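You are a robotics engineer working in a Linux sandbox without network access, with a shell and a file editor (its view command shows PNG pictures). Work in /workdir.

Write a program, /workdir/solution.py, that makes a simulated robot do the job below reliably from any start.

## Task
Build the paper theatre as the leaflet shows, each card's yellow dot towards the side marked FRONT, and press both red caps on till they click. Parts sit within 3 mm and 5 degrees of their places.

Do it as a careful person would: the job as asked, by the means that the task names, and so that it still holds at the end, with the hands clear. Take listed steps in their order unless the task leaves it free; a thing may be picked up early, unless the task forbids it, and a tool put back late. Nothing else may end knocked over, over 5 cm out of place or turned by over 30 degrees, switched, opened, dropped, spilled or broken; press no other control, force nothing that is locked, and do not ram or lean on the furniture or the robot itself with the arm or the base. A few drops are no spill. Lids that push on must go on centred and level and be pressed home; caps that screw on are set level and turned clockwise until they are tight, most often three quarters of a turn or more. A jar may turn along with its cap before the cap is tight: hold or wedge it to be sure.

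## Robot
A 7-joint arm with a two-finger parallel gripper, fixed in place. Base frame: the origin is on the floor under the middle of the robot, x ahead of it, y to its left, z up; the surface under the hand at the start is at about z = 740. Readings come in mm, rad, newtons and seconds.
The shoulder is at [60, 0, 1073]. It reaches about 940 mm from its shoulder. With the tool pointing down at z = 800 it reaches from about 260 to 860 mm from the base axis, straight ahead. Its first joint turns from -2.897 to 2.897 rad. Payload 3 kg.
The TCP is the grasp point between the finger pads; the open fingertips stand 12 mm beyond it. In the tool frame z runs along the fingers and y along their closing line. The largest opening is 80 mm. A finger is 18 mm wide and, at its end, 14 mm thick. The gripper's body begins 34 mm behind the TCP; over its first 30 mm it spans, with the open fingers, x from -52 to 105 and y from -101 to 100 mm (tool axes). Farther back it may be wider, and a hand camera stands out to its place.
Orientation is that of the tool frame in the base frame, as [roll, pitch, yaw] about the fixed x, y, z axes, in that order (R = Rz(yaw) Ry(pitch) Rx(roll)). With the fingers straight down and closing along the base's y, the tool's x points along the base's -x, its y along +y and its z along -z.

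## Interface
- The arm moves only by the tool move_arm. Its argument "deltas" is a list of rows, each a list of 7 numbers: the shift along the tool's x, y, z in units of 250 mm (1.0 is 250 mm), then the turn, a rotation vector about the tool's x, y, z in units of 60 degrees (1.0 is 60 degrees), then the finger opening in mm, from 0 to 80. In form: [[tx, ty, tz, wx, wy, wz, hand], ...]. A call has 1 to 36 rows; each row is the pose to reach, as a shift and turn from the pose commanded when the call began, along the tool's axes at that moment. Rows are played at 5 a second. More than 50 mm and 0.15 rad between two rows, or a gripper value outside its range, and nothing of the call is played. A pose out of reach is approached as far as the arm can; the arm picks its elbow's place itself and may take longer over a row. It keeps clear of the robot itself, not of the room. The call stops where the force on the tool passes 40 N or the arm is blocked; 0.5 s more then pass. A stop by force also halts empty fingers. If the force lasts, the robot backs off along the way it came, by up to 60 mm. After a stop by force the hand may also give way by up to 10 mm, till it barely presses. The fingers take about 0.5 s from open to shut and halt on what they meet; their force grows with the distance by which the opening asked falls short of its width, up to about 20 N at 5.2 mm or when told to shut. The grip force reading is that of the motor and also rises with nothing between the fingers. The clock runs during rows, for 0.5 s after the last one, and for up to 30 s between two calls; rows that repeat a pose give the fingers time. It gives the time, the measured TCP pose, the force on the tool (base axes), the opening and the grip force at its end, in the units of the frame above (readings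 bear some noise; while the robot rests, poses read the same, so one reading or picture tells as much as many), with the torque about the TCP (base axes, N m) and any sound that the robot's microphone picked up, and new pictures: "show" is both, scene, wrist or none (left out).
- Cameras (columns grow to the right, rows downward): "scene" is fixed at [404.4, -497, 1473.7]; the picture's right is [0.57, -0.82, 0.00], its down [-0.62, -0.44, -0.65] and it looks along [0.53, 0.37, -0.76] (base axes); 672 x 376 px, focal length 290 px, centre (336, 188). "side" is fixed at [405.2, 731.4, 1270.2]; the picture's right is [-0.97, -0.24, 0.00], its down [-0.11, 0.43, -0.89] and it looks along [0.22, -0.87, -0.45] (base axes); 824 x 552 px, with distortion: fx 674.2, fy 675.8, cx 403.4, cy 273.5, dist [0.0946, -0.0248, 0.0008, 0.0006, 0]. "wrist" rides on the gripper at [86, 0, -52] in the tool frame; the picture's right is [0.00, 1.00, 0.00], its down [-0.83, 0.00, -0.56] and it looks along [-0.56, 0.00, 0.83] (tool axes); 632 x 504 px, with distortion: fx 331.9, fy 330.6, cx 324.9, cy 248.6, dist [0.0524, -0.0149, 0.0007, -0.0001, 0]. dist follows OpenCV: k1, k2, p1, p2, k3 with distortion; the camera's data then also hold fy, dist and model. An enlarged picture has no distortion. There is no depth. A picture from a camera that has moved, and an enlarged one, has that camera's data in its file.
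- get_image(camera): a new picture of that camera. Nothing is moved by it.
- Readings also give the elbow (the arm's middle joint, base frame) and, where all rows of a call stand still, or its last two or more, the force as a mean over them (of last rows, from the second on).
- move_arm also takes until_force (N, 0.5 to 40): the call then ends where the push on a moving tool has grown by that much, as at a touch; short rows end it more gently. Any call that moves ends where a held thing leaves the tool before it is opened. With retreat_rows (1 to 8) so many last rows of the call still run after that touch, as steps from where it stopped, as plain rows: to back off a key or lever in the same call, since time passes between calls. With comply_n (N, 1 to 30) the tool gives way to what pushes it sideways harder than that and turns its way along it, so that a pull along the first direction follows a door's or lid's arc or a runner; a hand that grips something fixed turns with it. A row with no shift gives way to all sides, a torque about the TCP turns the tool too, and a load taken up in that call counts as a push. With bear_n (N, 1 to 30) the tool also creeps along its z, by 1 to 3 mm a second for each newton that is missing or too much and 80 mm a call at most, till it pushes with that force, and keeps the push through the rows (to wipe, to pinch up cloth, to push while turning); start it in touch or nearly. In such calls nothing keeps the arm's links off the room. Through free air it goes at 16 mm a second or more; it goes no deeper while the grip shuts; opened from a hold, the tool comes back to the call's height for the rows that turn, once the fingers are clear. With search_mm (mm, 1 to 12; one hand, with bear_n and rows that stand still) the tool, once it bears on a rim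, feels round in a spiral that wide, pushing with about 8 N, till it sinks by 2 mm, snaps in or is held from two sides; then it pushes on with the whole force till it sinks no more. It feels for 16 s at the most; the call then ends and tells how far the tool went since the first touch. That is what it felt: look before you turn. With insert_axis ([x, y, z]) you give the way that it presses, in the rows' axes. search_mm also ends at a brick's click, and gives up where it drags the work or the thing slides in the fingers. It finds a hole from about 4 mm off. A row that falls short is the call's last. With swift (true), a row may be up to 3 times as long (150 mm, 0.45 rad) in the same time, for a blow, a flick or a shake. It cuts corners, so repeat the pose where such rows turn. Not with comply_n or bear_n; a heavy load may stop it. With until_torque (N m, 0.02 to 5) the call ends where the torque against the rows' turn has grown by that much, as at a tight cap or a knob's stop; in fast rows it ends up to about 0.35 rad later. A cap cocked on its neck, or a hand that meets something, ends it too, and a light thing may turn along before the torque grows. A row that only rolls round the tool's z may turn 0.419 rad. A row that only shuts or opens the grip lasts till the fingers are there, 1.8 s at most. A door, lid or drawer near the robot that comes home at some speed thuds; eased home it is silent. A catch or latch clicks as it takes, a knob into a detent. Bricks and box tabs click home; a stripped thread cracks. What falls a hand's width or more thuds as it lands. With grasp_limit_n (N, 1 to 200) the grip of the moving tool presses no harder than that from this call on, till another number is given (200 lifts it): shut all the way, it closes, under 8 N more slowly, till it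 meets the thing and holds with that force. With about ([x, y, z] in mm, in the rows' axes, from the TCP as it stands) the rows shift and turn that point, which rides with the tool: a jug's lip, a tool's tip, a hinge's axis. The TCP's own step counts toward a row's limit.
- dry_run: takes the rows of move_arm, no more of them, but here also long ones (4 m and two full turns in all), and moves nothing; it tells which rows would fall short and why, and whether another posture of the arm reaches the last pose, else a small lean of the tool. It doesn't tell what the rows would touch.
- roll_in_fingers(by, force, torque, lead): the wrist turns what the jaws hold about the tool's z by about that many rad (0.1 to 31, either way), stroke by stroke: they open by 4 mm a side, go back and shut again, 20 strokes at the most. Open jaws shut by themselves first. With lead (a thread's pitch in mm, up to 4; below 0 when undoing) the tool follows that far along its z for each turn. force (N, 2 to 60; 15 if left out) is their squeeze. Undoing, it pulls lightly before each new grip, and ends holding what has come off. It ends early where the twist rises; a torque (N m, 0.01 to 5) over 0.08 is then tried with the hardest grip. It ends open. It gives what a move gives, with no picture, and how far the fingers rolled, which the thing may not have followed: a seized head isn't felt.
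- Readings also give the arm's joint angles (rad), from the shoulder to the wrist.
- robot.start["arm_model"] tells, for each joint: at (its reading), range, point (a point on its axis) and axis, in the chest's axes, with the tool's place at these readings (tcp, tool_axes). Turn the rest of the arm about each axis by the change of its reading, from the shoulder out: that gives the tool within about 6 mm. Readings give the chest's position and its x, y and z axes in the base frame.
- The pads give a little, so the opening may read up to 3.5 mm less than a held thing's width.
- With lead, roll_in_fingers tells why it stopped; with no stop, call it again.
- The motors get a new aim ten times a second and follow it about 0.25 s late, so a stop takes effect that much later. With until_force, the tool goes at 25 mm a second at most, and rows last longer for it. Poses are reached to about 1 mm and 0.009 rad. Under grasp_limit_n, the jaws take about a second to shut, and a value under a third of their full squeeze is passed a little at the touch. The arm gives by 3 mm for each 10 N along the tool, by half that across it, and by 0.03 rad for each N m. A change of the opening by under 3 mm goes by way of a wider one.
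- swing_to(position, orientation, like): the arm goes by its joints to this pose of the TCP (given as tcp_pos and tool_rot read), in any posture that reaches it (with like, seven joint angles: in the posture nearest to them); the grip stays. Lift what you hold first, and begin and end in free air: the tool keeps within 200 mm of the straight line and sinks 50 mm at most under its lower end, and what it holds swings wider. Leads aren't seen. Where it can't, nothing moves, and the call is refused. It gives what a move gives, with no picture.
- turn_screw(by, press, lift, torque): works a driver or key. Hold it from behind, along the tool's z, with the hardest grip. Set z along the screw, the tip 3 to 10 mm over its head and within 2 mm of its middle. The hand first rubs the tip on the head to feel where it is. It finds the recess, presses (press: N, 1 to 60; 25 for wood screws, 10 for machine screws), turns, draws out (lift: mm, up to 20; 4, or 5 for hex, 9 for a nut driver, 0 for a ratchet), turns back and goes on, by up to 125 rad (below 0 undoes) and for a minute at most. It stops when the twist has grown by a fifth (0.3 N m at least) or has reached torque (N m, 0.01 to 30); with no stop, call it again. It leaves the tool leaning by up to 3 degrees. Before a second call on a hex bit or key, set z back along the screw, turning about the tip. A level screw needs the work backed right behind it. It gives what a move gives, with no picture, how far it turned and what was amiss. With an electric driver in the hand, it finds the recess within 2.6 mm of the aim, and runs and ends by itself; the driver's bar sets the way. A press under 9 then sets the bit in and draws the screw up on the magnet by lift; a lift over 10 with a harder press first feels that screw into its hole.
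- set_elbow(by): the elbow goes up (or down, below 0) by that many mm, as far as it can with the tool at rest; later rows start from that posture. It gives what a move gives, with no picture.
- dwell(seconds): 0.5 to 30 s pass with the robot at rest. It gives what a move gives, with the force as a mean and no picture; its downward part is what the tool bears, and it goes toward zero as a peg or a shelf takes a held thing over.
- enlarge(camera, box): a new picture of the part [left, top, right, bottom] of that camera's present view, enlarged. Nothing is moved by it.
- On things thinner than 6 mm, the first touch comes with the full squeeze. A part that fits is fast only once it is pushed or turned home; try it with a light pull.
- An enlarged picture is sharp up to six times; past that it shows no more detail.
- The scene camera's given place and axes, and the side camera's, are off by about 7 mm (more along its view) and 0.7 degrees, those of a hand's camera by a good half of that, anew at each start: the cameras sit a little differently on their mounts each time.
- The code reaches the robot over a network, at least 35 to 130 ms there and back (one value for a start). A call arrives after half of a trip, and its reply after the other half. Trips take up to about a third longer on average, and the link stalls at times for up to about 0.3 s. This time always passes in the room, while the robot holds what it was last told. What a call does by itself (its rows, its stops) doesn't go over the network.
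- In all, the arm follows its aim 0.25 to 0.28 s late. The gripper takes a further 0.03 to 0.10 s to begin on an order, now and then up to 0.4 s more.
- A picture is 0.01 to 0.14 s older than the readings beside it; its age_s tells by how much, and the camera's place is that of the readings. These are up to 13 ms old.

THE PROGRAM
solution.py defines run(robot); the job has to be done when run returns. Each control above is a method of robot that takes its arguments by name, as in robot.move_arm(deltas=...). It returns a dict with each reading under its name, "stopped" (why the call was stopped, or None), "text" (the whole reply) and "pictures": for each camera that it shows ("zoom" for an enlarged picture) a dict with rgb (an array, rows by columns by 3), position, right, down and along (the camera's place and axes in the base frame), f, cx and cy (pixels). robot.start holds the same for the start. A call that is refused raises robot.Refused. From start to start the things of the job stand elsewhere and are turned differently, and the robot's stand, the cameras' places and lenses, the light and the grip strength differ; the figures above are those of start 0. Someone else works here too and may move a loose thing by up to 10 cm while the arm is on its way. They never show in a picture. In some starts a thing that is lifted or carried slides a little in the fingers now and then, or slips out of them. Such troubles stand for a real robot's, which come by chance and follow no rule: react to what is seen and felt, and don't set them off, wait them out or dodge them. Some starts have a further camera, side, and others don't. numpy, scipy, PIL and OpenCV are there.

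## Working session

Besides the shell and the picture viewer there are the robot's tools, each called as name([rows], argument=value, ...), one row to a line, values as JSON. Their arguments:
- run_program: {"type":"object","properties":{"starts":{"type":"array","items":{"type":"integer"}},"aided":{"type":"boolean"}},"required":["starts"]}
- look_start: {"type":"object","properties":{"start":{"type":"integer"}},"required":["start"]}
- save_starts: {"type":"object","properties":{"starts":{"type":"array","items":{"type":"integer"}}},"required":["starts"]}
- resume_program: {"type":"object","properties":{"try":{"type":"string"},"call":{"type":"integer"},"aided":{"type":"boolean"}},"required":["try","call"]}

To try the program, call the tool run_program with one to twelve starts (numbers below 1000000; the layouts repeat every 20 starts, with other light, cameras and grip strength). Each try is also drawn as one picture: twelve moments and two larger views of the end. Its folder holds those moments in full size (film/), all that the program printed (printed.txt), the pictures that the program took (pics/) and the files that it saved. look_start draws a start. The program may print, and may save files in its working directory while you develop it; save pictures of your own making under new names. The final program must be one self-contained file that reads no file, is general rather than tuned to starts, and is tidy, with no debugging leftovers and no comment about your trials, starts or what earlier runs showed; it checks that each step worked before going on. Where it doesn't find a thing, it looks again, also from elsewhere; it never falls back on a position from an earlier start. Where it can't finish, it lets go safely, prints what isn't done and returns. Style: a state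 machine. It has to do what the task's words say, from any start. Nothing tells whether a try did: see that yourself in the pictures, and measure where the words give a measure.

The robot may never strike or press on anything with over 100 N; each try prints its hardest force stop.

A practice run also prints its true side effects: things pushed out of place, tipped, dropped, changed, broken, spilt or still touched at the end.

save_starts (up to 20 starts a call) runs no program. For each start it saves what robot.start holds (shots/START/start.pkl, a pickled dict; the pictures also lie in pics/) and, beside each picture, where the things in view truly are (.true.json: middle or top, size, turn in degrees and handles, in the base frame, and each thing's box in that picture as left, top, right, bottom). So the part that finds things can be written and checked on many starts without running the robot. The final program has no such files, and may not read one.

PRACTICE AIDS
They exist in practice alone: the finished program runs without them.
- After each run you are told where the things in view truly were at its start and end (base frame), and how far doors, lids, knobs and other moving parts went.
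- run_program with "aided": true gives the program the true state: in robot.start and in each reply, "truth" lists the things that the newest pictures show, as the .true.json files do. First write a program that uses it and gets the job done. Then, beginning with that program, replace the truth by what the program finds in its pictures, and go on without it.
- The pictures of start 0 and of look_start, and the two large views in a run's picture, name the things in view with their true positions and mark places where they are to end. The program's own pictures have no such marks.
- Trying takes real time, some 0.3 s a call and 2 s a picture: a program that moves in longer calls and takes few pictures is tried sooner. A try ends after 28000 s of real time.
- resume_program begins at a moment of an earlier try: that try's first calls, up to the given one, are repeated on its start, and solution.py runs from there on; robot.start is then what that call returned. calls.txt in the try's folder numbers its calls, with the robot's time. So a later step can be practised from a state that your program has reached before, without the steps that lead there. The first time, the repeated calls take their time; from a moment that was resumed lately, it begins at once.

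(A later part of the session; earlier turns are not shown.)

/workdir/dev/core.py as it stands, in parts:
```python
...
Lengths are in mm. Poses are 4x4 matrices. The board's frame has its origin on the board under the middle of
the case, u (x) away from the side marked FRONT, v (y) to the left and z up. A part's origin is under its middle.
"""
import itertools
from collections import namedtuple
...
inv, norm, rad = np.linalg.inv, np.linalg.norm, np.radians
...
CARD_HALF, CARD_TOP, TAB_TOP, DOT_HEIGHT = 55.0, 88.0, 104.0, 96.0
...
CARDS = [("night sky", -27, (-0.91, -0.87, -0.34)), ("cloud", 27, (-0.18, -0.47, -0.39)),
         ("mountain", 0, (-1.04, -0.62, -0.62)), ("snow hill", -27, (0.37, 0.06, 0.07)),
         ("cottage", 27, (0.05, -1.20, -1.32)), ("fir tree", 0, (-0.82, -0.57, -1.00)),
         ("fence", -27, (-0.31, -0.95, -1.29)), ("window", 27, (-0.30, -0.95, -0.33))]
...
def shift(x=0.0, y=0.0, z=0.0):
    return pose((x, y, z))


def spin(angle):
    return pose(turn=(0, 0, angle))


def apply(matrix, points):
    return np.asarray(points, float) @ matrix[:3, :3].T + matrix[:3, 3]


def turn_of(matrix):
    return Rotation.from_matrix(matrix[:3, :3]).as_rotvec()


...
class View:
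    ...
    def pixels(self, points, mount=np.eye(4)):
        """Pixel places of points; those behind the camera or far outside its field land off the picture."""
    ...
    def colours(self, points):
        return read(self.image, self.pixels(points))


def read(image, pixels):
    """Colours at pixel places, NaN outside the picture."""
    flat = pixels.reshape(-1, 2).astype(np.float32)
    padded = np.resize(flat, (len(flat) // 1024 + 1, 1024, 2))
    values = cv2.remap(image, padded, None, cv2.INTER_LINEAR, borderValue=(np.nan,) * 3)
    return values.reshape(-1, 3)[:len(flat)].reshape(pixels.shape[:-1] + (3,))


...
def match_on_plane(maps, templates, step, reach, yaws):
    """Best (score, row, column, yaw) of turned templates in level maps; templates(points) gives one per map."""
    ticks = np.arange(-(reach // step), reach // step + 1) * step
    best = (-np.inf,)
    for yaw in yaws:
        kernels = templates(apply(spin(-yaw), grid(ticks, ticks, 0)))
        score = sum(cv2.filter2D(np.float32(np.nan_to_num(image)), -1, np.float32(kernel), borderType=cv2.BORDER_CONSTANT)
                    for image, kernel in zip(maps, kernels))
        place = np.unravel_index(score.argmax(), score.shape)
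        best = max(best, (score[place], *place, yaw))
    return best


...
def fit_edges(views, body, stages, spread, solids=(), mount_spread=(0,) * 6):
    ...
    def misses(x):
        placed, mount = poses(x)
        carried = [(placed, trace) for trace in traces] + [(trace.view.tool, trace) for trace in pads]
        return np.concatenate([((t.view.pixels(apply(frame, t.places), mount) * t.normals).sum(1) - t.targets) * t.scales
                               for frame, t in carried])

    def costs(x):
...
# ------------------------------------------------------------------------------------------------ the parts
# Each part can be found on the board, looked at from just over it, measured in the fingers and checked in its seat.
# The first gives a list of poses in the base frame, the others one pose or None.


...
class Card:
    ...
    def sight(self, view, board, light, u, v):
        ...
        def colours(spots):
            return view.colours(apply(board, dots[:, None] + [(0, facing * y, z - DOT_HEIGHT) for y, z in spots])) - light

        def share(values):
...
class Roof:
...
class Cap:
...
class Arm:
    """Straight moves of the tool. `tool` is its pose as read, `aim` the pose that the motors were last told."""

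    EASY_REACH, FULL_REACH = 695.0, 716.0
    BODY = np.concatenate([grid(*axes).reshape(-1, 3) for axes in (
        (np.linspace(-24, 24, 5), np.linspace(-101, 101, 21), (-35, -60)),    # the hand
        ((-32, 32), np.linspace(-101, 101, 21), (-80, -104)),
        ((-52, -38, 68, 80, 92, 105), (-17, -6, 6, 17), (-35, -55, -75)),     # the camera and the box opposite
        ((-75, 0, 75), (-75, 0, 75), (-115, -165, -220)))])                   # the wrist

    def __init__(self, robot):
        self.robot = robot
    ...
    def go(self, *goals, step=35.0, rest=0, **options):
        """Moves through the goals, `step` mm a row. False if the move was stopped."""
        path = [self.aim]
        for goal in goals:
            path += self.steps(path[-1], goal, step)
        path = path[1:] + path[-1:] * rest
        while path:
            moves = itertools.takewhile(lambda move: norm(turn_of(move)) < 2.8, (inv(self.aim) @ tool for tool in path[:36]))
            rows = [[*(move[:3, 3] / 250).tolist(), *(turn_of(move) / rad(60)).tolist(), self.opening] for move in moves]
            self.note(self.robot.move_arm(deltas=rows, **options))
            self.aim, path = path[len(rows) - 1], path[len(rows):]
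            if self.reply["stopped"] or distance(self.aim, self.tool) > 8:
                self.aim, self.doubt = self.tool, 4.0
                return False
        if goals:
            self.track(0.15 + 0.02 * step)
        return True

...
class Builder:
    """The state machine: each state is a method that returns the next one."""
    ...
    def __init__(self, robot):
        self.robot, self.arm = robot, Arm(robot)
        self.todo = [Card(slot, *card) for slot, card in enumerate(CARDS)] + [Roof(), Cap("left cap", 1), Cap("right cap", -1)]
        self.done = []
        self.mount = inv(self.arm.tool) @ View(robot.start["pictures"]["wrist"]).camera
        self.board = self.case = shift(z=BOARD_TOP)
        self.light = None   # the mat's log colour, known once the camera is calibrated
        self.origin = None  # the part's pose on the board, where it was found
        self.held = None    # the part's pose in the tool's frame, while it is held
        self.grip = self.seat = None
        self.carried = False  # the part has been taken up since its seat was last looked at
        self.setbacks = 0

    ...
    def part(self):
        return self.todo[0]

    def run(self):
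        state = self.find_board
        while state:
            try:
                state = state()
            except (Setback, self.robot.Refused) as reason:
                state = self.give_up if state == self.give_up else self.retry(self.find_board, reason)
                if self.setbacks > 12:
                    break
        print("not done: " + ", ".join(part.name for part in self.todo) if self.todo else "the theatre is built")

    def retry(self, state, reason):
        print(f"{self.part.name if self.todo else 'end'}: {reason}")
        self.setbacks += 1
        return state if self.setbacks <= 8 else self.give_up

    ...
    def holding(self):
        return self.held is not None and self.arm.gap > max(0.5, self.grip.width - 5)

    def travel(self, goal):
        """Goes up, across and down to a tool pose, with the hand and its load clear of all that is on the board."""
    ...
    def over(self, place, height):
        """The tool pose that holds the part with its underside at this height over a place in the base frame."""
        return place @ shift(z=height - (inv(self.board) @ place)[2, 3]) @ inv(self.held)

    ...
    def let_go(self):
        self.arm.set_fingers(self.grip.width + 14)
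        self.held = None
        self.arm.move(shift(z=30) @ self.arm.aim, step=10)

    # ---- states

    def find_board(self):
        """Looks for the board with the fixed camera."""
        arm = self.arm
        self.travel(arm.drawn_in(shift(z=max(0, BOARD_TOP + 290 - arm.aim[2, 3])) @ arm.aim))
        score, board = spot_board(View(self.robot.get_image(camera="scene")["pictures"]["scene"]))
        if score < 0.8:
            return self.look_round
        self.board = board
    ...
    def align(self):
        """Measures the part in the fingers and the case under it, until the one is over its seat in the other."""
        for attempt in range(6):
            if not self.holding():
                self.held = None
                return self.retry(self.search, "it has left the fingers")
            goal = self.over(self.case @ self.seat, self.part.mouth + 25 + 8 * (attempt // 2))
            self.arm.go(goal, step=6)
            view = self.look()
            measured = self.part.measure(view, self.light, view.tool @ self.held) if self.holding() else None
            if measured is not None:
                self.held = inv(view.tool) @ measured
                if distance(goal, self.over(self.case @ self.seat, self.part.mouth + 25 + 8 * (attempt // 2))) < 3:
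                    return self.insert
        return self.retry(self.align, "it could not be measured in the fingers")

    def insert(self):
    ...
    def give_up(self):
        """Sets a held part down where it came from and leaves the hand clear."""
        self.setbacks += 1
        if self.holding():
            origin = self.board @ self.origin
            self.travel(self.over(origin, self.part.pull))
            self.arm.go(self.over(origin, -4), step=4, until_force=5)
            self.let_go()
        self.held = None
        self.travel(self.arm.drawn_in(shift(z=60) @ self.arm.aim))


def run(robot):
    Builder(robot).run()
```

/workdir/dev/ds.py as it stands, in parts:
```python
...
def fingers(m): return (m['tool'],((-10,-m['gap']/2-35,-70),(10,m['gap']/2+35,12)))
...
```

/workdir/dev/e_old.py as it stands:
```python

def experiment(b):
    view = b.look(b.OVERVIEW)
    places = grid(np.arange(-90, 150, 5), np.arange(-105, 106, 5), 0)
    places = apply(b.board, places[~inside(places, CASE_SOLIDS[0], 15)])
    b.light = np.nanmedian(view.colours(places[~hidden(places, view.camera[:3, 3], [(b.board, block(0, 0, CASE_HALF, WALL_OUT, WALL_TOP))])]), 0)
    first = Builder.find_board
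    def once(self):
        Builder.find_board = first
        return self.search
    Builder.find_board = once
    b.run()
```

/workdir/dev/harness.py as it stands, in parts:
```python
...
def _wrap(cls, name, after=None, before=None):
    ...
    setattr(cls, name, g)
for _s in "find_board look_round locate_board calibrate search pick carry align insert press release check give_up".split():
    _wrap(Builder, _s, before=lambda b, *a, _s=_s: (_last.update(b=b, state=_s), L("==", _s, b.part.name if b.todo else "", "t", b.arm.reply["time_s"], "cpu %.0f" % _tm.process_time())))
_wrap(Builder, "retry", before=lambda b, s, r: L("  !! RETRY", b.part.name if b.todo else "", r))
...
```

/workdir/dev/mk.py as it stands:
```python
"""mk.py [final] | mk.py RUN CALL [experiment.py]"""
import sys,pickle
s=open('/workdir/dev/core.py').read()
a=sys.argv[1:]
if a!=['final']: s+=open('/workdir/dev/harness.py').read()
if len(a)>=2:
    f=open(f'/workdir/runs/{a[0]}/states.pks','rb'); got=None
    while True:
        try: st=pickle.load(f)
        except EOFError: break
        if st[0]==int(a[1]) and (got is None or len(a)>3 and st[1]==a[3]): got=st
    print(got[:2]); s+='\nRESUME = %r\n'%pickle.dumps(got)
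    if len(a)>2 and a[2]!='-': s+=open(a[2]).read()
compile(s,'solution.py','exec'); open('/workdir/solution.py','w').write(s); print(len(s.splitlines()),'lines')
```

```bash
cd /workdir && sed -n 60,84p runs/039_start14/log.txt | cut -c1-200; cat dev/lay.py
```

```text
    go [  78.  -296.1   27.5] err [ 0.9 -0.9 -4.8 -0.2 -0.1  0.1] gap 69.9 0.0 F [0.1, -0.1, 0.7] j7 -3.65 
    go [  77.9 -296.2   27.3] err  gap 47.3 22.7 F [-0.1, -0.2, -0.1] j7 -3.65 
   call 209
== carry roof t 477.5 cpu 7
    go [  78.  -296.6   46.1] err [ 1.1 -0.1 -3.7 -0.3 -0.   0. ] gap 47.3 23.0 F [0.3, -0.2, -1.2] j7 -3.61 
    go [  79.8 -296.2   64.7] err [ 0.5 -0.7 -1.5 -0.2 -0.1 -0. ] gap 47.3 23.2 F [0.7, -0.6, -0.3] j7 -3.58 
    go [ -9.5   3.1 195.3] err [ 0.3 -3.1 -3.7 -0.3  0.   0.3] gap 47.3 23.3 F [0.4, 0.5, 0.2] j7 -2.32 
   call 212
== align roof t 483.6 cpu 7
    go [ -8.4   3.  192.1] err [ 1.1 -3.  -2.8 -0.5  0.   0.3] gap 47.3 23.0 F [-0.8, 0.0, -0.1] j7 -2.31 
   #9 board [-0.6 -0.8 -0.2 -0.   0.  -0. ] support 0.94
      case [ 0.  0. -0.] support 0.00
      shape support 0.83
      measure [-0.1  0.1  0.3  0.2 -0.3  0.3] 
   call 214
== insert roof t 485.1 cpu 7
    go [ -8.   -0.2 177.4] err [ 0.2  0.2 -1.6  0.  -0.1  0.2] gap 47.3 22.8 F [0.0, 0.6, 0.1] j7 -2.30 
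    go [ -7.2  -0.4 149.6] err [-0.3  0.4  0.3 -0.   0.   0. ] gap 47.3 23.1 F [0.1, 0.4, -0.5] j7 -2.22 
    go [ -7.3  -0.2 147.3] err [ 3.3  0.2 -4.1 -0.   0.2  0. ] gap 47.3 22.8 F [-0.3, -0.8, 0.9] j7 -2.21 stopped in row 3: the force on the tool changed by as much a
      HEIGHT 0.3
   call 217
== release roof t 494.0 cpu 7
    go [ -7.6   1.1 176.8] err [-0.5 -1.3  0.2  0.   0.   0. ] gap 62.5 0.1 F [-0.5, -1.4, 0.2] j7 -2.28 
   call 219
== check roof t 497.1 cpu 7
import sys; sys.path.insert(0,'/workdir/dev')
from core import *
import pickle,json,glob
H={'night':(10,-300),'cottage':(10,-165),'mountain':(10,165),'window':(6.7,300),'cloud':(-75,-300),'fir':(-75,-165),'fence':(-75,165),'snow':(-75,300)}
class R: pass
def layout(n):
    r=R(); r.start=pickle.load(open(f'/workdir/shots/{n}/start.pkl','rb'))
    ts={}
    for f in glob.glob(f'/workdir/shots/{n}/**/*.true.json',recursive=True):
        j=json.load(open(f)); 
        for t in (j if isinstance(j,list) else j['things']): ts.setdefault(t['name'],{})[tuple(t['centre'])]=t
    t=[list(v.values())[0] for k,v in ts.items() if k.split()[0] in H and 'window' not in k][0]; B=shift(*t['centre'][:2],749)@spin(rad(t['yaw']+90))@shift(*-np.array(H[t['name'].split()[0]]))
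    if np.cos(np.arctan2(B[1,0],B[0,0])-np.arctan2(B[1,3],B[0,3]))<0: B=B@spin(np.pi)
    return r,B,ts
if __name__=='__main__':
  for n in range(20):
    r,B,ts=layout(n); a=Arm(r)
    f=lambda k:[apply(inv(B),c)[:2].round().astype(int).tolist() for kk,v in ts.items() if k in kk for c in v]
    print(n,B[:2,3].round(),round(np.degrees(np.arctan2(B[1,0],B[0,0]))),a.shoulder.round(),'roof',f('roof'),'caps',f('pin cap'),'leaflet',f('leaflet'))
  r,B,ts=layout(14); a=Arm(r)
  for l in range(24,64,4): print(l,[round(a.stretch(B@shift(85,-297)@grip_at((0,0,17),8,h,l))) for h in (180,150)])
```

```bash
cd /workdir && python - <<'EOF'
s=open('dev/core.py').read()
def rep(a,b,n=1):
    global s
    assert s.count(a)==n,(a,s.count(a)); s=s.replace(a,b)
rep("695.0, 716.0","695.0, 720.0")
rep("""the case, u (x) away from the side marked FRONT, v (y) to the left and z up. A part's origin is under its middle.
""","""the case, u (x) away from the side marked FRONT, v (y) to the left and z up. A part's origin is under its middle.
The kit is laid out with FRONT towards the robot and the leaflet behind it.
""")
rep("""        score = sum(cv2.filter2D(np.float32(np.nan_to_num(image)), -1, np.float32(kernel), borderType=cv2.BORDER_CONSTANT)
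                    for image, kernel in zip(maps, kernels))
""","""        score = sum(cv2.filter2D(image, -1, np.float32(kernel), borderType=cv2.BORDER_CONSTANT)
                    for image, kernel in zip(maps, kernels))
""")
rep("""    best = (-np.inf,)
    for yaw in yaws:""","""    maps, best = np.float32(np.nan_to_num(maps)), (-np.inf,)
    for yaw in yaws:""")
rep("""        return np.concatenate([((t.view.pixels(apply(frame, t.places), mount) * t.normals).sum(1) - t.targets) * t.scales
                               for frame, t in carried])
""","""        return np.concatenate([t.scales * ((t.view.pixels(apply(frame, t.places), mount) * t.normals).sum(1)
                                           - t.targets) for frame, t in carried])
""")
rep("""            return view.colours(apply(board, dots[:, None] + [(0, facing * y, z - DOT_HEIGHT) for y, z in spots])) - light
""","""            offsets = [(0, facing * y, z - DOT_HEIGHT) for y, z in spots]
            return view.colours(apply(board, dots[:, None] + offsets)) - light
""")
rep("""            moves = itertools.takewhile(lambda move: norm(turn_of(move)) < 2.8, (inv(self.aim) @ tool for tool in path[:36]))
            rows = [[*(move[:3, 3] / 250).tolist(), *(turn_of(move) / rad(60)).tolist(), self.opening] for move in moves]
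""","""            moves = (inv(self.aim) @ tool for tool in path[:36])
            rows = [np.r_[move[:3, 3] / 250, turn_of(move) / rad(60), self.opening].tolist()
                    for move in itertools.takewhile(lambda move: norm(turn_of(move)) < 2.8, moves)]
""")
rep("""        self.todo = [Card(slot, *card) for slot, card in enumerate(CARDS)] + [Roof(), Cap("left cap", 1), Cap("right cap", -1)]
""","""        self.todo = [Card(slot, *card) for slot, card in enumerate(CARDS)]
        self.todo += [Roof(), Cap("left cap", 1), Cap("right cap", -1)]
""")
rep("""            except (Setback, self.robot.Refused) as reason:""","""            except (Setback, ValueError, self.robot.Refused) as reason:""")
rep("""# Each part can be found on the board, looked at from just over it, measured in the fingers and checked in its seat.
# The first gives a list of poses in the base frame, the others one pose or None.
""","""# Each part can be found on the board, confirmed from just over it, measured in the fingers and checked in its seat.
# The first gives a list of poses in the base frame, the others one pose or None. Its obstacles are two lists of
# boxes: those for the hand's body and those for the fingers. Its figures are
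#   mouth: the height at which it enters its seat        pull: how far it is drawn straight up
#   approach: from how far over it the fingers go down   room: the play of each open finger
#   slack: how far over its seat it may seem to stop
""")
open('dev/core.py','w').write(s)
EOF
awk 'length>120{print FILENAME": "FNR": "length}' dev/core.py; python -m pyflakes dev/core.py 2>&1 | head; python dev/mk.py
```

```text
python3.13: No module named pyflakes
1125 lines
```

run_program(starts=[140,142,143,144,147,148,152,154,157,158,174,177])

```text
start 140: the program ran to its end; ended at 511 s after 239 calls; force stops 0; side effects: none; picture: runs/040_start140/film.png
truly, at the start (base frame, mm): window card middle [636.0, 270.0, 801.0], turned -90.0 degrees; fence card middle [553.0, 135.0, 801.0], turned -90.0 degrees; fir tree card middle [553.0, -195.0, 801.0], turned -90.0 degrees; cottage card middle [638.0, -195.0, 801.0], turned -90.0 degrees; snow hill card middle [553.0, 270.0, 801.0], turned -90.0 degrees; mountain card middle [638.0, 135.0, 801.0], turned -90.0 degrees; cloud card middle [553.0, -330.0, 801.0], turned -90.0 degrees; night sky card middle [638.0, -330.0, 801.0], turned -90.0 degrees; theatre roof middle [730.0, -230.0, 761.0], turned -90.0 degrees; pin cap middle [718.0, 205.0, 759.0], turned 90.0 degrees; pin cap middle [718.0, 140.0, 759.0], turned 90.0 degrees; theatre case middle [628.0, -30.0, 817.0], turned -90.0 degrees; paper theatre board middle [658.0, -30.0, 751.0], turned -90.0 degrees
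truly, at the end (base frame, mm): window card middle [583.0, -30.0, 815.0], turned -90.0 degrees; fence card middle [595.0, -31.0, 815.0], turned -90.0 degrees; fir tree card middle [609.0, -30.0, 815.0], turned -90.0 degrees; cottage card middle [621.0, -30.0, 815.0], turned -90.0 degrees; snow hill card middle [634.0, -30.0, 815.0], turned -90.0 degrees; mountain card middle [648.0, -29.0, 815.0], turned -90.0 degrees; cloud card middle [661.0, -30.0, 815.0], turned -90.0 degrees; night sky card middle [674.0, -30.0, 815.0], turned -90.0 degrees; theatre roof middle [628.0, -30.0, 881.0], turned -90.0 degrees; pin cap middle [628.0, 31.0, 886.0], turned 67.0 degrees; pin cap middle [628.0, -91.0, 886.0], turned 90.0 degrees; theatre case middle [628.0, -30.0, 817.0], turned -90.0 degrees; paper theatre board middle [658.0, -30.0, 751.0], turned -90.0 degrees; paper theatre leaflet middle [924.0, 0.0, 873.0], turned -91.0 degrees
the theatre is built

start 142: the program ran to its end; ended at 515 s after 237 calls; force stops 0; side effects: none; picture: runs/040_start142/film.png
truly, at the start (base frame, mm): window card middle [365.0, 605.0, 801.0], turned -45.0 degrees; fence card middle [402.0, 451.0, 801.0], turned -45.0 degrees; fir tree card middle [635.0, 218.0, 801.0], turned -45.0 degrees; cottage card middle [695.0, 278.0, 801.0], turned -45.0 degrees; snow hill card middle [306.0, 547.0, 801.0], turned -45.0 degrees; mountain card middle [462.0, 511.0, 801.0], turned -45.0 degrees; cloud card middle [730.0, 122.0, 801.0], turned -45.0 degrees; night sky card middle [791.0, 182.0, 801.0], turned -45.0 degrees; theatre roof middle [785.0, 318.0, 761.0], turned -45.0 degrees; pin cap middle [469.0, 617.0, 759.0], turned 135.0 degrees; pin cap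 middle [504.0, 572.0, 759.0], turned -64.0 degrees; theatre case middle [571.0, 387.0, 817.0], turned -45.0 degrees
truly, at the end (base frame, mm): window card middle [539.0, 356.0, 815.0], turned -45.0 degrees; fence card middle [548.0, 365.0, 815.0], turned -45.0 degrees; fir tree card middle [558.0, 375.0, 815.0], turned -45.0 degrees; cottage card middle [567.0, 384.0, 815.0], turned -45.0 degrees; snow hill card middle [576.0, 392.0, 815.0], turned -45.0 degrees; mountain card middle [585.0, 402.0, 815.0], turned -45.0 degrees; cloud card middle [594.0, 411.0, 815.0], turned -45.0 degrees; night sky card middle [604.0, 420.0, 815.0], turned -45.0 degrees; theatre roof middle [572.0, 388.0, 881.0], turned -45.0 degrees; pin cap middle [529.0, 431.0, 886.0], turned 135.0 degrees; pin cap middle [615.0, 345.0, 886.0], turned -6.0 degrees; theatre case middle [572.0, 388.0, 817.0], turned -45.0 degrees; paper theatre board middle [593.0, 409.0, 751.0], turned -45.0 degrees; paper theatre leaflet middle [809.0, 566.0, 873.0], turned -49.0 degrees
the theatre is built

start 143: the program ran to its end; ended at 514 s after 241 calls; force stops 0; side effects: none; picture: runs/040_start143/film.png
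truly, at the start (base frame, mm): window card middle [294.0, 676.0, 801.0], turned -45.0 degrees; fence card middle [331.0, 522.0, 801.0], turned -45.0 degrees; fir tree card middle [564.0, 288.0, 801.0], turned -45.0 degrees; cottage card middle [624.0, 349.0, 801.0], turned -45.0 degrees; snow hill card middle [235.0, 617.0, 801.0], turned -45.0 degrees; mountain card middle [391.0, 582.0, 801.0], turned -45.0 degrees; cloud card middle [660.0, 193.0, 801.0], turned -45.0 degrees; night sky card middle [720.0, 253.0, 801.0], turned -45.0 degrees; theatre roof middle [714.0, 389.0, 761.0], turned -45.0 degrees; pin cap middle [398.0, 688.0, 759.0], turned 135.0 degrees; pin cap middle [438.0, 665.0, 759.0], turned -161.0 degrees; theatre case middle [501.0, 458.0, 817.0], turned -45.0 degrees; paper theatre board middle [522.0, 479.0, 751.0], turned -45.0 degrees
truly, at the end (base frame, mm): window card middle [468.0, 426.0, 815.0], turned -45.0 degrees; fence card middle [477.0, 435.0, 815.0], turned -45.0 degrees; fir tree card middle [487.0, 443.0, 815.0], turned -45.0 degrees; cottage card middle [496.0, 453.0, 815.0], turned -45.0 degrees; snow hill card middle [504.0, 463.0, 815.0], turned -45.0 degrees; mountain card middle [514.0, 472.0, 815.0], turned -45.0 degrees; cloud card middle [523.0, 481.0, 815.0], turned -45.0 degrees; night sky card middle [532.0, 490.0, 815.0], turned -45.0 degrees; theatre roof middle [500.0, 459.0, 881.0], turned -45.0 degrees; pin cap middle [457.0, 501.0, 886.0], turned 135.0 degrees; pin cap middle [543.0, 415.0, 886.0], turned -161.0 degrees; theatre case middle [500.0, 458.0, 817.0], turned -45.0 degrees; paper theatre board middle [522.0, 479.0, 751.0], turned -45.0 degrees; paper theatre leaflet middle [714.0, 631.0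, 873.0], turned -46.0 degrees
cottage card: it stopped 105 mm short of its seat
the theatre is built

start 144: the program ran to its end; ended at 508 s after 235 calls; force stops 0; side effects: none; picture: runs/040_start144/film.png
truly, at the start (base frame, mm): window card middle [636.0, 170.0, 801.0], turned -90.0 degrees; fence card middle [553.0, 35.0, 801.0], turned -90.0 degrees; fir tree card middle [553.0, -295.0, 801.0], turned -90.0 degrees; cottage card middle [638.0, -295.0, 801.0], turned -90.0 degrees; snow hill card middle [553.0, 170.0, 801.0], turned -90.0 degrees; mountain card middle [638.0, 35.0, 801.0], turned -90.0 degrees; cloud card middle [553.0, -430.0, 801.0], turned -90.0 degrees; night sky card middle [638.0, -430.0, 801.0], turned -90.0 degrees; theatre roof middle [714.0, -412.0, 761.0], turned 93.0 degrees; pin cap middle [718.0, 105.0, 759.0], turned 90.0 degrees; pin cap middle [718.0, 40.0, 759.0], turned 90.0 degrees; theatre case middle [628.0, -130.0, 817.0], turned -90.0 degrees; paper theatre board middle [658.0, -130.0, 751.0], turned -90.0 degrees
truly, at the end (base frame, mm): window card middle [582.0, -131.0, 815.0], turned -90.0 degrees; fence card middle [595.0, -130.0, 815.0], turned -90.0 degrees; fir tree card middle [608.0, -131.0, 815.0], turned -90.0 degrees; cottage card middle [622.0, -130.0, 815.0], turned -90.0 degrees; snow hill card middle [634.0, -131.0, 815.0], turned -90.0 degrees; mountain card middle [648.0, -130.0, 815.0], turned -90.0 degrees; cloud card middle [660.0, -130.0, 815.0], turned -90.0 degrees; night sky card middle [673.0, -131.0, 815.0], turned -90.0 degrees; theatre roof middle [628.0, -130.0, 881.0], turned 90.0 degrees; pin cap middle [628.0, -69.0, 886.0], turned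 90.0 degrees; pin cap middle [628.0, -191.0, 886.0], turned 89.0 degrees; theatre case middle [628.0, -130.0, 817.0], turned -90.0 degrees; paper theatre board middle [658.0, -130.0, 751.0], turned -90.0 degrees; paper theatre leaflet middle [900.0, -118.0, 873.0], turned -90.0 degrees
the theatre is built

start 147: the program ran to its end; ended at 510 s after 236 calls; force stops 0; side effects: none; picture: runs/040_start147/film.png
truly, at the start (base frame, mm): window card middle [330.0, 641.0, 801.0], turned -45.0 degrees; fence card middle [366.0, 486.0, 801.0], turned -45.0 degrees; fir tree card middle [600.0, 253.0, 801.0], turned -45.0 degrees; cottage card middle [660.0, 313.0, 801.0], turned -45.0 degrees; snow hill card middle [271.0, 582.0, 801.0], turned -45.0 degrees; mountain card middle [426.0, 547.0, 801.0], turned -45.0 degrees; cloud card middle [695.0, 158.0, 801.0], turned -45.0 degrees; night sky card middle [755.0, 218.0, 801.0], turned -45.0 degrees; theatre roof middle [750.0, 354.0, 761.0], turned -45.0 degrees; pin cap middle [433.0, 653.0, 759.0], turned 135.0 degrees; pin cap middle [451.0, 608.0, 759.0], turned -67.0 degrees; theatre case middle [536.0, 423.0, 817.0], turned -45.0 degrees
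truly, at the end (base frame, mm): window card middle [504.0, 391.0, 815.0], turned -45.0 degrees; fence card middle [513.0, 400.0, 815.0], turned -45.0 degrees; fir tree card middle [522.0, 409.0, 815.0], turned -45.0 degrees; cottage card middle [531.0, 418.0, 815.0], turned -45.0 degrees; snow hill card middle [541.0, 428.0, 815.0], turned -45.0 degrees; mountain card middle [550.0, 437.0, 815.0], turned -45.0 degrees; cloud card middle [559.0, 446.0, 815.0], turned -45.0 degrees; night sky card middle [569.0, 455.0, 815.0], turned -45.0 degrees; theatre roof middle [536.0, 423.0, 881.0], turned -45.0 degrees; pin cap middle [493.0, 466.0, 886.0], turned 135.0 degrees; pin cap middle [579.0, 380.0, 886.0], turned -66.0 degrees; theatre case middle [536.0, 423.0, 817.0], turned -45.0 degrees; paper theatre board middle [557.0, 444.0, 751.0], turned -45.0 degrees; paper theatre leaflet middle [765.0, 614.0, 873.0], turned -48.0 degrees
the theatre is built

start 148: the program ran to its end; ended at 517 s after 237 calls; force stops 0; side effects: none; picture: runs/040_start148/film.png
truly, at the start (base frame, mm): window card middle [330.0, 641.0, 801.0], turned -45.0 degrees; fence card middle [366.0, 486.0, 801.0], turned -45.0 degrees; fir tree card middle [600.0, 253.0, 801.0], turned -45.0 degrees; cottage card middle [660.0, 313.0, 801.0], turned -45.0 degrees; snow hill card middle [271.0, 582.0, 801.0], turned -45.0 degrees; mountain card middle [426.0, 547.0, 801.0], turned -45.0 degrees; cloud card middle [695.0, 158.0, 801.0], turned -45.0 degrees; night sky card middle [755.0, 218.0, 801.0], turned -45.0 degrees; theatre roof middle [750.0, 354.0, 761.0], turned -45.0 degrees; pin cap middle [433.0, 653.0, 759.0], turned 135.0 degrees; pin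 cap middle [479.0, 607.0, 759.0], turned 135.0 degrees; theatre case middle [536.0, 423.0, 817.0], turned -45.0 degrees; paper theatre board middle [557.0, 444.0, 751.0], turned -45.0 degrees
truly, at the end (base frame, mm): window card middle [504.0, 391.0, 815.0], turned -45.0 degrees; fence card middle [513.0, 400.0, 815.0], turned -45.0 degrees; fir tree card middle [522.0, 410.0, 815.0], turned -45.0 degrees; cottage card middle [531.0, 418.0, 815.0], turned -45.0 degrees; snow hill card middle [541.0, 428.0, 815.0], turned -45.0 degrees; mountain card middle [549.0, 437.0, 815.0], turned -45.0 degrees; cloud card middle [558.0, 446.0, 815.0], turned -45.0 degrees; night sky card middle [568.0, 455.0, 815.0], turned -45.0 degrees; theatre roof middle [536.0, 423.0, 881.0], turned -45.0 degrees; pin cap middle [493.0, 466.0, 886.0], turned 134.0 degrees; pin cap middle [579.0, 380.0, 886.0], turned 134.0 degrees; theatre case middle [536.0, 423.0, 817.0], turned -45.0 degrees; paper theatre board middle [557.0, 444.0, 751.0], turned -45.0 degrees; paper theatre leaflet middle [740.0, 630.0, 873.0], turned -48.0 degrees
the theatre is built

start 152: the program ran to its end; ended at 500 s after 236 calls; force stops 0; side effects: none; picture: runs/040_start152/film.png
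truly, at the start (base frame, mm): window card middle [294.0, 676.0, 801.0], turned -45.0 degrees; fence card middle [331.0, 522.0, 801.0], turned -45.0 degrees; fir tree card middle [564.0, 288.0, 801.0], turned -45.0 degrees; cottage card middle [624.0, 349.0, 801.0], turned -45.0 degrees; snow hill card middle [235.0, 617.0, 801.0], turned -45.0 degrees; mountain card middle [391.0, 582.0, 801.0], turned -45.0 degrees; cloud card middle [660.0, 193.0, 801.0], turned -45.0 degrees; night sky card middle [720.0, 253.0, 801.0], turned -45.0 degrees; theatre roof middle [714.0, 389.0, 761.0], turned -45.0 degrees; pin cap middle [413.0, 675.0, 759.0], turned -31.0 degrees; pin cap middle [444.0, 642.0, 759.0], turned 135.0 degrees; theatre case middle [501.0, 458.0, 817.0], turned -45.0 degrees
truly, at the end (base frame, mm): window card middle [468.0, 426.0, 815.0], turned -45.0 degrees; fence card middle [478.0, 435.0, 815.0], turned -45.0 degrees; fir tree card middle [487.0, 445.0, 815.0], turned -45.0 degrees; cottage card middle [496.0, 454.0, 815.0], turned -45.0 degrees; snow hill card middle [505.0, 463.0, 815.0], turned -45.0 degrees; mountain card middle [514.0, 472.0, 815.0], turned -45.0 degrees; cloud card middle [523.0, 481.0, 815.0], turned -45.0 degrees; night sky card middle [533.0, 491.0, 815.0], turned -45.0 degrees; theatre roof middle [501.0, 459.0, 881.0], turned -45.0 degrees; pin cap middle [544.0, 416.0, 886.0], turned -89.0 degrees; pin cap middle [457.0, 501.0, 886.0], turned 134.0 degrees; theatre case middle [500.0, 458.0, 817.0], turned -45.0 degrees; paper theatre board middle [522.0, 479.0, 751.0], turned -45.0 degrees; paper theatre leaflet middle [740.0, 627.0, 873.0], turned -50.0 degrees
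the theatre is built

start 154: the program ran to its end; ended at 531 s after 242 calls; force stops 0; side effects: none; picture: runs/040_start154/film.png
truly, at the start (base frame, mm): window card middle [436.0, 605.0, 801.0], turned -45.0 degrees; fence card middle [472.0, 451.0, 801.0], turned -45.0 degrees; fir tree card middle [706.0, 218.0, 801.0], turned -45.0 degrees; cottage card middle [766.0, 278.0, 801.0], turned -45.0 degrees; snow hill card middle [377.0, 547.0, 801.0], turned -45.0 degrees; mountain card middle [532.0, 511.0, 801.0], turned -45.0 degrees; cloud card middle [801.0, 122.0, 801.0], turned -45.0 degrees; night sky card middle [861.0, 182.0, 801.0], turned -45.0 degrees; theatre roof middle [856.0, 318.0, 761.0], turned -45.0 degrees; pin cap middle [556.0, 614.0, 759.0], turned 171.0 degrees; pin cap middle [585.0, 571.0, 759.0], turned 135.0 degrees; theatre case middle [642.0, 387.0, 817.0], turned -45.0 degrees
truly, at the end (base frame, mm): window card middle [611.0, 355.0, 815.0], turned -45.0 degrees; fence card middle [620.0, 364.0, 815.0], turned -45.0 degrees; fir tree card middle [629.0, 374.0, 815.0], turned -45.0 degrees; cottage card middle [638.0, 383.0, 815.0], turned -45.0 degrees; snow hill card middle [647.0, 393.0, 815.0], turned -45.0 degrees; mountain card middle [656.0, 401.0, 815.0], turned -45.0 degrees; cloud card middle [665.0, 411.0, 815.0], turned -45.0 degrees; night sky card middle [675.0, 419.0, 815.0], turned -45.0 degrees; theatre roof middle [643.0, 389.0, 881.0], turned -45.0 degrees; pin cap middle [686.0, 345.0, 886.0], turned 172.0 degrees; pin cap middle [600.0, 431.0, 886.0], turned 134.0 degrees; theatre case middle [643.0, 388.0, 817.0], turned -45.0 degrees; paper theatre board middle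 [663.0, 409.0, 751.0], turned -45.0 degrees; paper theatre leaflet middle [879.0, 570.0, 873.0], turned -47.0 degrees
roof: it is not where it was seen
the theatre is built

start 157: the program ran to its end; ended at 535 s after 236 calls; force stops 0; side effects: none; picture: runs/040_start157/film.png
truly, at the start (base frame, mm): window card middle [294.0, 747.0, 801.0], turned -45.0 degrees; fence card middle [331.0, 593.0, 801.0], turned -45.0 degrees; fir tree card middle [564.0, 359.0, 801.0], turned -45.0 degrees; cottage card middle [624.0, 419.0, 801.0], turned -45.0 degrees; snow hill card middle [235.0, 688.0, 801.0], turned -45.0 degrees; mountain card middle [391.0, 653.0, 801.0], turned -45.0 degrees; cloud card middle [660.0, 264.0, 801.0], turned -45.0 degrees; night sky card middle [720.0, 324.0, 801.0], turned -45.0 degrees; theatre roof middle [714.0, 460.0, 761.0], turned -45.0 degrees; pin cap middle [398.0, 759.0, 759.0], turned 135.0 degrees; pin cap middle [462.0, 721.0, 759.0], turned 1.0 degrees
truly, at the end (base frame, mm): window card middle [469.0, 496.0, 815.0], turned -45.0 degrees; fence card middle [478.0, 506.0, 815.0], turned -45.0 degrees; fir tree card middle [487.0, 515.0, 815.0], turned -45.0 degrees; cottage card middle [496.0, 524.0, 815.0], turned -45.0 degrees; snow hill card middle [505.0, 533.0, 815.0], turned -45.0 degrees; mountain card middle [514.0, 543.0, 815.0], turned -45.0 degrees; cloud card middle [524.0, 552.0, 815.0], turned -45.0 degrees; night sky card middle [532.0, 561.0, 815.0], turned -45.0 degrees; theatre roof middle [500.0, 530.0, 881.0], turned -45.0 degrees; pin cap middle [458.0, 572.0, 886.0], turned 135.0 degrees; pin cap middle [544.0, 486.0, 886.0], turned -154.0 degrees;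 theatre case middle [501.0, 529.0, 817.0], turned -45.0 degrees; paper theatre board middle [522.0, 550.0, 751.0], turned -45.0 degrees; paper theatre leaflet middle [670.0, 770.0, 873.0], turned -50.0 degrees
the theatre is built

start 158: the program ran to its end; ended at 558 s after 253 calls; force stops 0; side effects: none; picture: runs/040_start158/film.png
truly, at the start (base frame, mm): window card middle [330.0, 711.0, 801.0], turned -45.0 degrees; fence card middle [366.0, 557.0, 801.0], turned -45.0 degrees; fir tree card middle [600.0, 324.0, 801.0], turned -45.0 degrees; cottage card middle [660.0, 384.0, 801.0], turned -45.0 degrees; snow hill card middle [271.0, 653.0, 801.0], turned -45.0 degrees; mountain card middle [426.0, 617.0, 801.0], turned -45.0 degrees; cloud card middle [695.0, 228.0, 801.0], turned -45.0 degrees; night sky card middle [755.0, 288.0, 801.0], turned -45.0 degrees; theatre roof middle [750.0, 424.0, 761.0], turned -45.0 degrees; pin cap middle [420.0, 709.0, 759.0], turned 112.0 degrees; pin cap middle [458.0, 684.0, 759.0], turned 178.0 degrees; theatre case middle [536.0, 494.0, 817.0], turned -45.0 degrees; paper theatre board middle [557.0, 515.0, 751.0], turned -45.0 degrees
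truly, at the end (base frame, mm): window card middle [503.0, 462.0, 815.0], turned -44.0 degrees; fence card middle [513.0, 471.0, 815.0], turned -45.0 degrees; fir tree card middle [522.0, 479.0, 815.0], turned -45.0 degrees; cottage card middle [531.0, 489.0, 815.0], turned -45.0 degrees; snow hill card middle [540.0, 498.0, 815.0], turned -45.0 degrees; mountain card middle [550.0, 508.0, 815.0], turned -45.0 degrees; cloud card middle [559.0, 517.0, 815.0], turned -45.0 degrees; night sky card middle [567.0, 526.0, 815.0], turned -45.0 degrees; theatre roof middle [536.0, 494.0, 881.0], turned -45.0 degrees; pin cap middle [493.0, 536.0, 886.0], turned 113.0 degrees; pin cap middle [579.0, 451.0, 886.0], turned 179.0 degrees; theatre case middle [536.0, 494.0, 817.0], turned -45.0 degrees; paper theatre board middle [557.0, 515.0, 751.0], turned -45.0 degrees; paper theatre leaflet middle [732.0, 705.0, 873.0], turned -46.0 degrees
night sky card: it stopped 5 mm short of its seat
snow hill card: it stopped 5 mm short of its seat
the theatre is built

start 174: the program ran to its end; ended at 525 s after 240 calls; force stops 0; side effects: none; picture: runs/040_start174/film.png
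truly, at the start (base frame, mm): window card middle [436.0, 605.0, 801.0], turned -45.0 degrees; fence card middle [472.0, 451.0, 801.0], turned -45.0 degrees; fir tree card middle [706.0, 218.0, 801.0], turned -45.0 degrees; cottage card middle [766.0, 278.0, 801.0], turned -45.0 degrees; snow hill card middle [377.0, 547.0, 801.0], turned -45.0 degrees; mountain card middle [532.0, 511.0, 801.0], turned -45.0 degrees; cloud card middle [801.0, 122.0, 801.0], turned -45.0 degrees; night sky card middle [861.0, 182.0, 801.0], turned -45.0 degrees; theatre roof middle [856.0, 318.0, 761.0], turned -45.0 degrees; pin cap middle [556.0, 614.0, 759.0], turned 171.0 degrees; pin cap middle [585.0, 571.0, 759.0], turned 135.0 degrees; theatre case middle [642.0, 387.0, 817.0], turned -45.0 degrees; paper theatre board middle [663.0, 409.0, 751.0], turned -45.0 degrees
truly, at the end (base frame, mm): window card middle [610.0, 356.0, 815.0], turned -45.0 degrees; fence card middle [619.0, 365.0, 815.0], turned -45.0 degrees; fir tree card middle [629.0, 374.0, 815.0], turned -45.0 degrees; cottage card middle [638.0, 383.0, 815.0], turned -45.0 degrees; snow hill card middle [647.0, 392.0, 815.0], turned -45.0 degrees; mountain card middle [656.0, 402.0, 815.0], turned -45.0 degrees; cloud card middle [666.0, 410.0, 815.0], turned -45.0 degrees; night sky card middle [674.0, 420.0, 815.0], turned -45.0 degrees; theatre roof middle [642.0, 388.0, 881.0], turned -45.0 degrees; pin cap middle [685.0, 345.0, 886.0], turned -158.0 degrees; pin cap middle [599.0, 431.0, 886.0], turned 134.0 degrees; theatre case middle [642.0, 388.0, 817.0], turned -45.0 degrees; paper theatre board middle [663.0, 409.0, 751.0], turned -45.0 degrees; paper theatre leaflet middle [879.0, 570.0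, 873.0], turned -47.0 degrees
the theatre is built

start 177: the program ran to its end; ended at 542 s after 244 calls; force stops 0; side effects: none; picture: runs/040_start177/film.png
truly, at the start (base frame, mm): window card middle [294.0, 747.0, 801.0], turned -45.0 degrees; fence card middle [331.0, 593.0, 801.0], turned -45.0 degrees; fir tree card middle [564.0, 359.0, 801.0], turned -45.0 degrees; cottage card middle [624.0, 419.0, 801.0], turned -45.0 degrees; snow hill card middle [235.0, 688.0, 801.0], turned -45.0 degrees; mountain card middle [391.0, 653.0, 801.0], turned -45.0 degrees; cloud card middle [660.0, 264.0, 801.0], turned -45.0 degrees; night sky card middle [720.0, 324.0, 801.0], turned -45.0 degrees; theatre roof middle [714.0, 460.0, 761.0], turned -45.0 degrees; pin cap middle [398.0, 759.0, 759.0], turned 135.0 degrees; pin cap middle [462.0, 721.0, 759.0], turned 1.0 degrees; theatre case middle [501.0, 529.0, 817.0], turned -45.0 degrees; paper theatre board middle [522.0, 550.0, 751.0], turned -45.0 degrees
truly, at the end (base frame, mm): window card middle [468.0, 497.0, 815.0], turned -45.0 degrees; fence card middle [478.0, 506.0, 815.0], turned -44.0 degrees; fir tree card middle [487.0, 515.0, 815.0], turned -45.0 degrees; cottage card middle [496.0, 524.0, 815.0], turned -45.0 degrees; snow hill card middle [505.0, 533.0, 815.0], turned -45.0 degrees; mountain card middle [514.0, 543.0, 815.0], turned -45.0 degrees; cloud card middle [523.0, 552.0, 815.0], turned -45.0 degrees; night sky card middle [533.0, 561.0, 815.0], turned -45.0 degrees; theatre roof middle [501.0, 530.0, 881.0], turned -45.0 degrees; pin cap middle [457.0, 572.0, 886.0], turned 135.0 degrees; pin cap middle [544.0, 486.0, 886.0], turned 31.0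 degrees; theatre case middle [501.0, 529.0, 817.0], turned -45.0 degrees; paper theatre board middle [522.0, 550.0, 751.0], turned -45.0 degrees; paper theatre leaflet middle [670.0, 770.0, 873.0], turned -50.0 degrees
mountain card: it stopped 3 mm short of its seat
the theatre is built
```

```bash
cd /workdir; python dev/stats.py 040; grep -n -B6 -A12 "RETRY" runs/040_start154/log.txt | cut -c1-170; grep -n -B9 -A9 "RETRY" runs/040_start143/log.txt | cut -c1-170
```

```text
040 140 H -0.0..2.1 sup 0.46 rim 0.74/3.2 shape 0.76 grip 31 feel 0 fir(-2,-4,-0°) roof(-0,-5,0°)
040 142 H -2.2..1.8 sup 0.46 rim 0.62/3.1 shape 0.80 grip 30 feel 0 night(-7,-3,-4°) cloud(4,-2,2°)
040 143 H 0.1..2.1 sup 0.36 rim 0.63/3.7 shape 0.81 grip 42 feel 0 cotta(2,-2,1°) cotta(3,-2,2°)
040 144 H -0.2..1.9 sup 0.39 rim 0.66/3.5 shape 0.80 grip 24 feel 0 cotta(2,-3,2°)
040 147 H -0.0..2.0 sup 0.51 rim 0.70/3.3 shape 0.78 grip 40 feel 0
040 148 H -0.0..2.0 sup 0.52 rim 0.69/3.7 shape 0.81 grip 33 feel 0
040 152 H 0.3..2.0 sup 0.49 rim 0.68/3.7 shape 0.81 grip 40 feel 0
040 154 H -1.0..1.9 sup 0.43 rim 0.46/2.7 shape 0.12 grip 36 feel 0
040 157 H -0.9..2.7 sup 0.40 rim 0.70/2.6 shape 0.58 grip 25 feel 0 night(-5,-3,-3°) cotta(6,-5,4°)
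040 158 H 0.3..2.4 sup 0.40 rim 0.64/2.8 shape 0.71 grip 34 feel 0 night(-0,-4,-0°) snow(-0,-4,-0°)
040 174 H -0.4..2.1 sup 0.49 rim 0.65/2.2 shape 0.77 grip 32 feel 0 cotta(3,-1,2°)
040 177 H 0.0..2.6 sup 0.41 rim 0.71/3.4 shape 0.65 grip 30 feel 0 snow(-9,-6,-6°)
393-== pick roof t 404.7 cpu 9
394-    go [  97.8 -202.6   68.1] err [-0.3  2.2  0.3 -0.1  0.2  0. ] gap 69.8 0.1 F [0.8, 0.1, 0.5] j7 -3.45 
395-   #42 board [-0.3 -0.4 -0.   0.   0.  -0.1] support 1.00
396-      case [-0. -0.  0.] support 0.00
397-      shape support 0.12
398-      confirm None 
399:  !! RETRY roof it is not where it was seen
400-   call 178
401-== search roof t 414.7 cpu 9
402-    go [  14.7 -179.8  219.4] err [ 0.6 -0.   0.5 -0.1  0.1  0.1] gap 79.9 0.1 F [0.0, 0.4, 0.1] j7 -0.41 
403-   #43 board [ 0.3 -0.1  0.  -0.   0.   0.1] support 0.72
404-      case [-0.   0.   0.1] support 0.58
405-      shape support 0.75
406-      confirm [  89.5 -227.9    0.3    0.1   -0.1    0.1] 
407-      find [  89.5 -227.9    0.3    0.1   -0.1    0.1] 
408-  plan 1 (array([  89.5, -227.9,    0.3,    0.1,   -0.1,    0.1]), 0, -28, 0)
409-   call 181
410-== pick roof t 423.6 cpu 11
411-    go [  86.  -226.9   68.4] err [ 0.2  1.1 -0.5 -0.  -0.  -0.1] gap 69.6 0.0 F [-0.6, 0.5, -0.2] j7 -0.65 
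225-      case [-0. -0. -0.] support 0.71
226-      rim offset -0.25 strength 0.67
227-      rim score 4.07
228-      measure [-0.2  2.4 -1.9  1.4  0.   0. ] 
229-   call 105
230-== insert cottage card t 233.0 cpu 5
231-    go [ -5.3  26.  237.3] err [-0.7  0.9 -0.1 -0.3  0.2  0. ] gap 1.1 43.2 F [-0.7, -0.1, 0.0] j7 1.61 
232-    go [ -6.8  25.6 223.7] err [ -0.5  -0.5 -12.5  -0.3  -0.2   0. ] gap 1.1 43.0 F [0.8, -1.2, 0.2] j7 1.62 stopped in row 19: the force on the tool changed by as mu
233-    go [ -7.1  27.  244.8] err [ 1.3 -0.4  0.4 -0.1  0.1  0.1] gap 1.1 43.4 F [0.1, 0.0, -0.4] j7 1.62 
234:  !! RETRY cottage card it stopped 105 mm short of its seat
235-   call 108
236-== align cottage card t 240.6 cpu 5
237-    go [ -6.4  27.4 250.8] err [ 0.7 -0.1 -0.6  0.2 -0.2  0.1] gap 1.1 43.3 F [0.1, 0.4, -0.6] j7 1.62 
238-   #26 board [-0.   0.6 -0.1  0.  -0.  -0. ] support 0.78
239-      case [-0. -0. -0.] support 0.71
240-      rim offset 0.0 strength 0.67
241-      rim score 3.85
242-      measure [-0.   3.1 -1.8  1.6 -0.  -0. ] 
243-   call 110
```

```bash
cd /workdir && python - <<'EOF'
s=open('dev/core.py').read()
def rep(a,b,n=1):
    global s
    assert s.count(a)==n,(a,s.count(a)); s=s.replace(a,b)
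rep("""        self.arm.move(shift(z=30) @ self.arm.aim, step=10)

""","""        self.arm.move(shift(z=30) @ self.arm.aim, step=10)

    def set_down(self):
        \"\"\"Lowers the held part onto the place that it came from and lets go.\"\"\"
        tool = self.board @ self.origin @ inv(self.held)
        self.travel(shift(z=self.part.pull) @ tool)
        if self.arm.go(shift(z=25) @ tool, step=4, until_force=5):
            self.arm.go(shift(z=-4) @ tool, step=1, until_force=5)
        self.let_go()

""")
rep("""        return self.retry(self.align, "it could not be measured in the fingers")
""","""        return self.retry(self.put_back, "it could not be measured in the fingers")

    def put_back(self):
        \"\"\"Sets the part down, to grip it afresh.\"\"\"
        self.set_down()
        self.carried = False
        return self.search
""")
rep("""            origin = self.board @ self.origin
            self.travel(self.over(origin, self.part.pull))
            self.arm.go(self.over(origin, -4), step=4, until_force=5)
            self.let_go()
""","""            self.set_down()
""")
open('dev/core.py','w').write(s)
h=open('dev/harness.py').read()
h=h.replace('align insert press release check give_up".split():\n    _wrap(Builder, _s, before=lambda b, *a, _s=_s: (_last','align put_back insert press release check give_up".split():\n    _wrap(Builder, _s, before=lambda b, *a, _s=_s: (_last')
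open('dev/harness.py','w').write(h)
EOF
cat > dev/e_faults.py <<'EOF'

def experiment(b):
    once = set()
    def first(key):
        new = key not in once; once.add(key); return new
    align, check, search = Builder.align, Builder.check, Builder.search
    def bad_align(self):
        if self.holding() and first(self.part.name) and self.part.name != "right cap":
            return self.retry(self.put_back, "FORCED put back")
        return align(self)
    def bad_check(self):
        if self.part.name == "right cap" and first("click"): self.arm.clicked = False
        return check(self)
    def bad_search(self):
        if self.part.name in ("window card", "left cap") and first("board" + self.part.name): self.board = self.board @ shift(20, 30) @ spin(0.05)
        return search(self)
    Builder.align, Builder.check, Builder.search = bad_align, bad_check, bad_search
    find = Builder.find_board
    def start(self):
        Builder.find_board = find
        return self.search
    Builder.find_board = start
    b.run()
EOF
python dev/mk.py 040_start158 $(grep -B1 "== search night sky" runs/040_start158/log.txt | head -1 | awk '{print $2}') dev/e_faults.py
```

```text
(13, 'search')
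1161 lines
```

resume_program(try="runs/040_start158", call=13)

```text
start 158: the program ran to its end; ended at 221 s after 85 calls; force stops 0; side effects: none; picture: runs/041_start158/film.png
truly, at the start (base frame, mm): window card middle [330.0, 711.0, 801.0], turned -45.0 degrees; fence card middle [366.0, 557.0, 801.0], turned -45.0 degrees; fir tree card middle [600.0, 324.0, 801.0], turned -45.0 degrees; cottage card middle [660.0, 384.0, 801.0], turned -45.0 degrees; snow hill card middle [271.0, 653.0, 801.0], turned -45.0 degrees; mountain card middle [426.0, 617.0, 801.0], turned -45.0 degrees; cloud card middle [695.0, 228.0, 801.0], turned -45.0 degrees; night sky card middle [755.0, 288.0, 801.0], turned -45.0 degrees; theatre roof middle [750.0, 424.0, 761.0], turned -45.0 degrees; pin cap middle [420.0, 709.0, 759.0], turned 112.0 degrees; pin cap middle [458.0, 684.0, 759.0], turned 178.0 degrees; theatre case middle [536.0, 494.0, 817.0], turned -45.0 degrees; paper theatre board middle [557.0, 515.0, 751.0], turned -45.0 degrees
truly, at the end (base frame, mm): window card middle [330.0, 711.0, 801.0], turned -45.0 degrees; fence card middle [366.0, 557.0, 801.0], turned -45.0 degrees; fir tree card middle [600.0, 324.0, 801.0], turned -45.0 degrees; cottage card middle [660.0, 384.0, 801.0], turned -45.0 degrees; snow hill card middle [271.0, 653.0, 801.0], turned -45.0 degrees; mountain card middle [426.0, 617.0, 801.0], turned -45.0 degrees; cloud card middle [732.0, 266.0, 763.0], turned -45.0 degrees; night sky card middle [568.0, 525.0, 815.0], turned -45.0 degrees; theatre roof middle [750.0, 424.0, 761.0], turned -45.0 degrees; pin cap middle [420.0, 709.0, 759.0], turned 112.0 degrees; pin cap middle [458.0, 684.0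, 759.0], turned 178.0 degrees; theatre case middle [536.0, 493.0, 817.0], turned -45.0 degrees; paper theatre board middle [557.0, 515.0, 751.0], turned -45.0 degrees; paper theatre leaflet middle [732.0, 705.0, 873.0], turned -46.0 degrees; yellow baby t-shirt middle [469.0, 932.0, 771.0], its own corners (two of the hem, then the upper outer ends) [[439.0, 860.0, 741.0], [474.0, 915.0, 742.0], [556.0, 948.0, 746.0], [380.0, 965.0, 741.0]], the middle of its top edge [484.0, 1022.0, 749.0], 23% lying open
night sky card: FORCED put back
cloud card: FORCED put back
cloud card: it was not found
cloud card: it was not found
not done: cloud card, mountain card, snow hill card, cottage card, fir tree card, fence card, window card, roof, left cap, right cap
```

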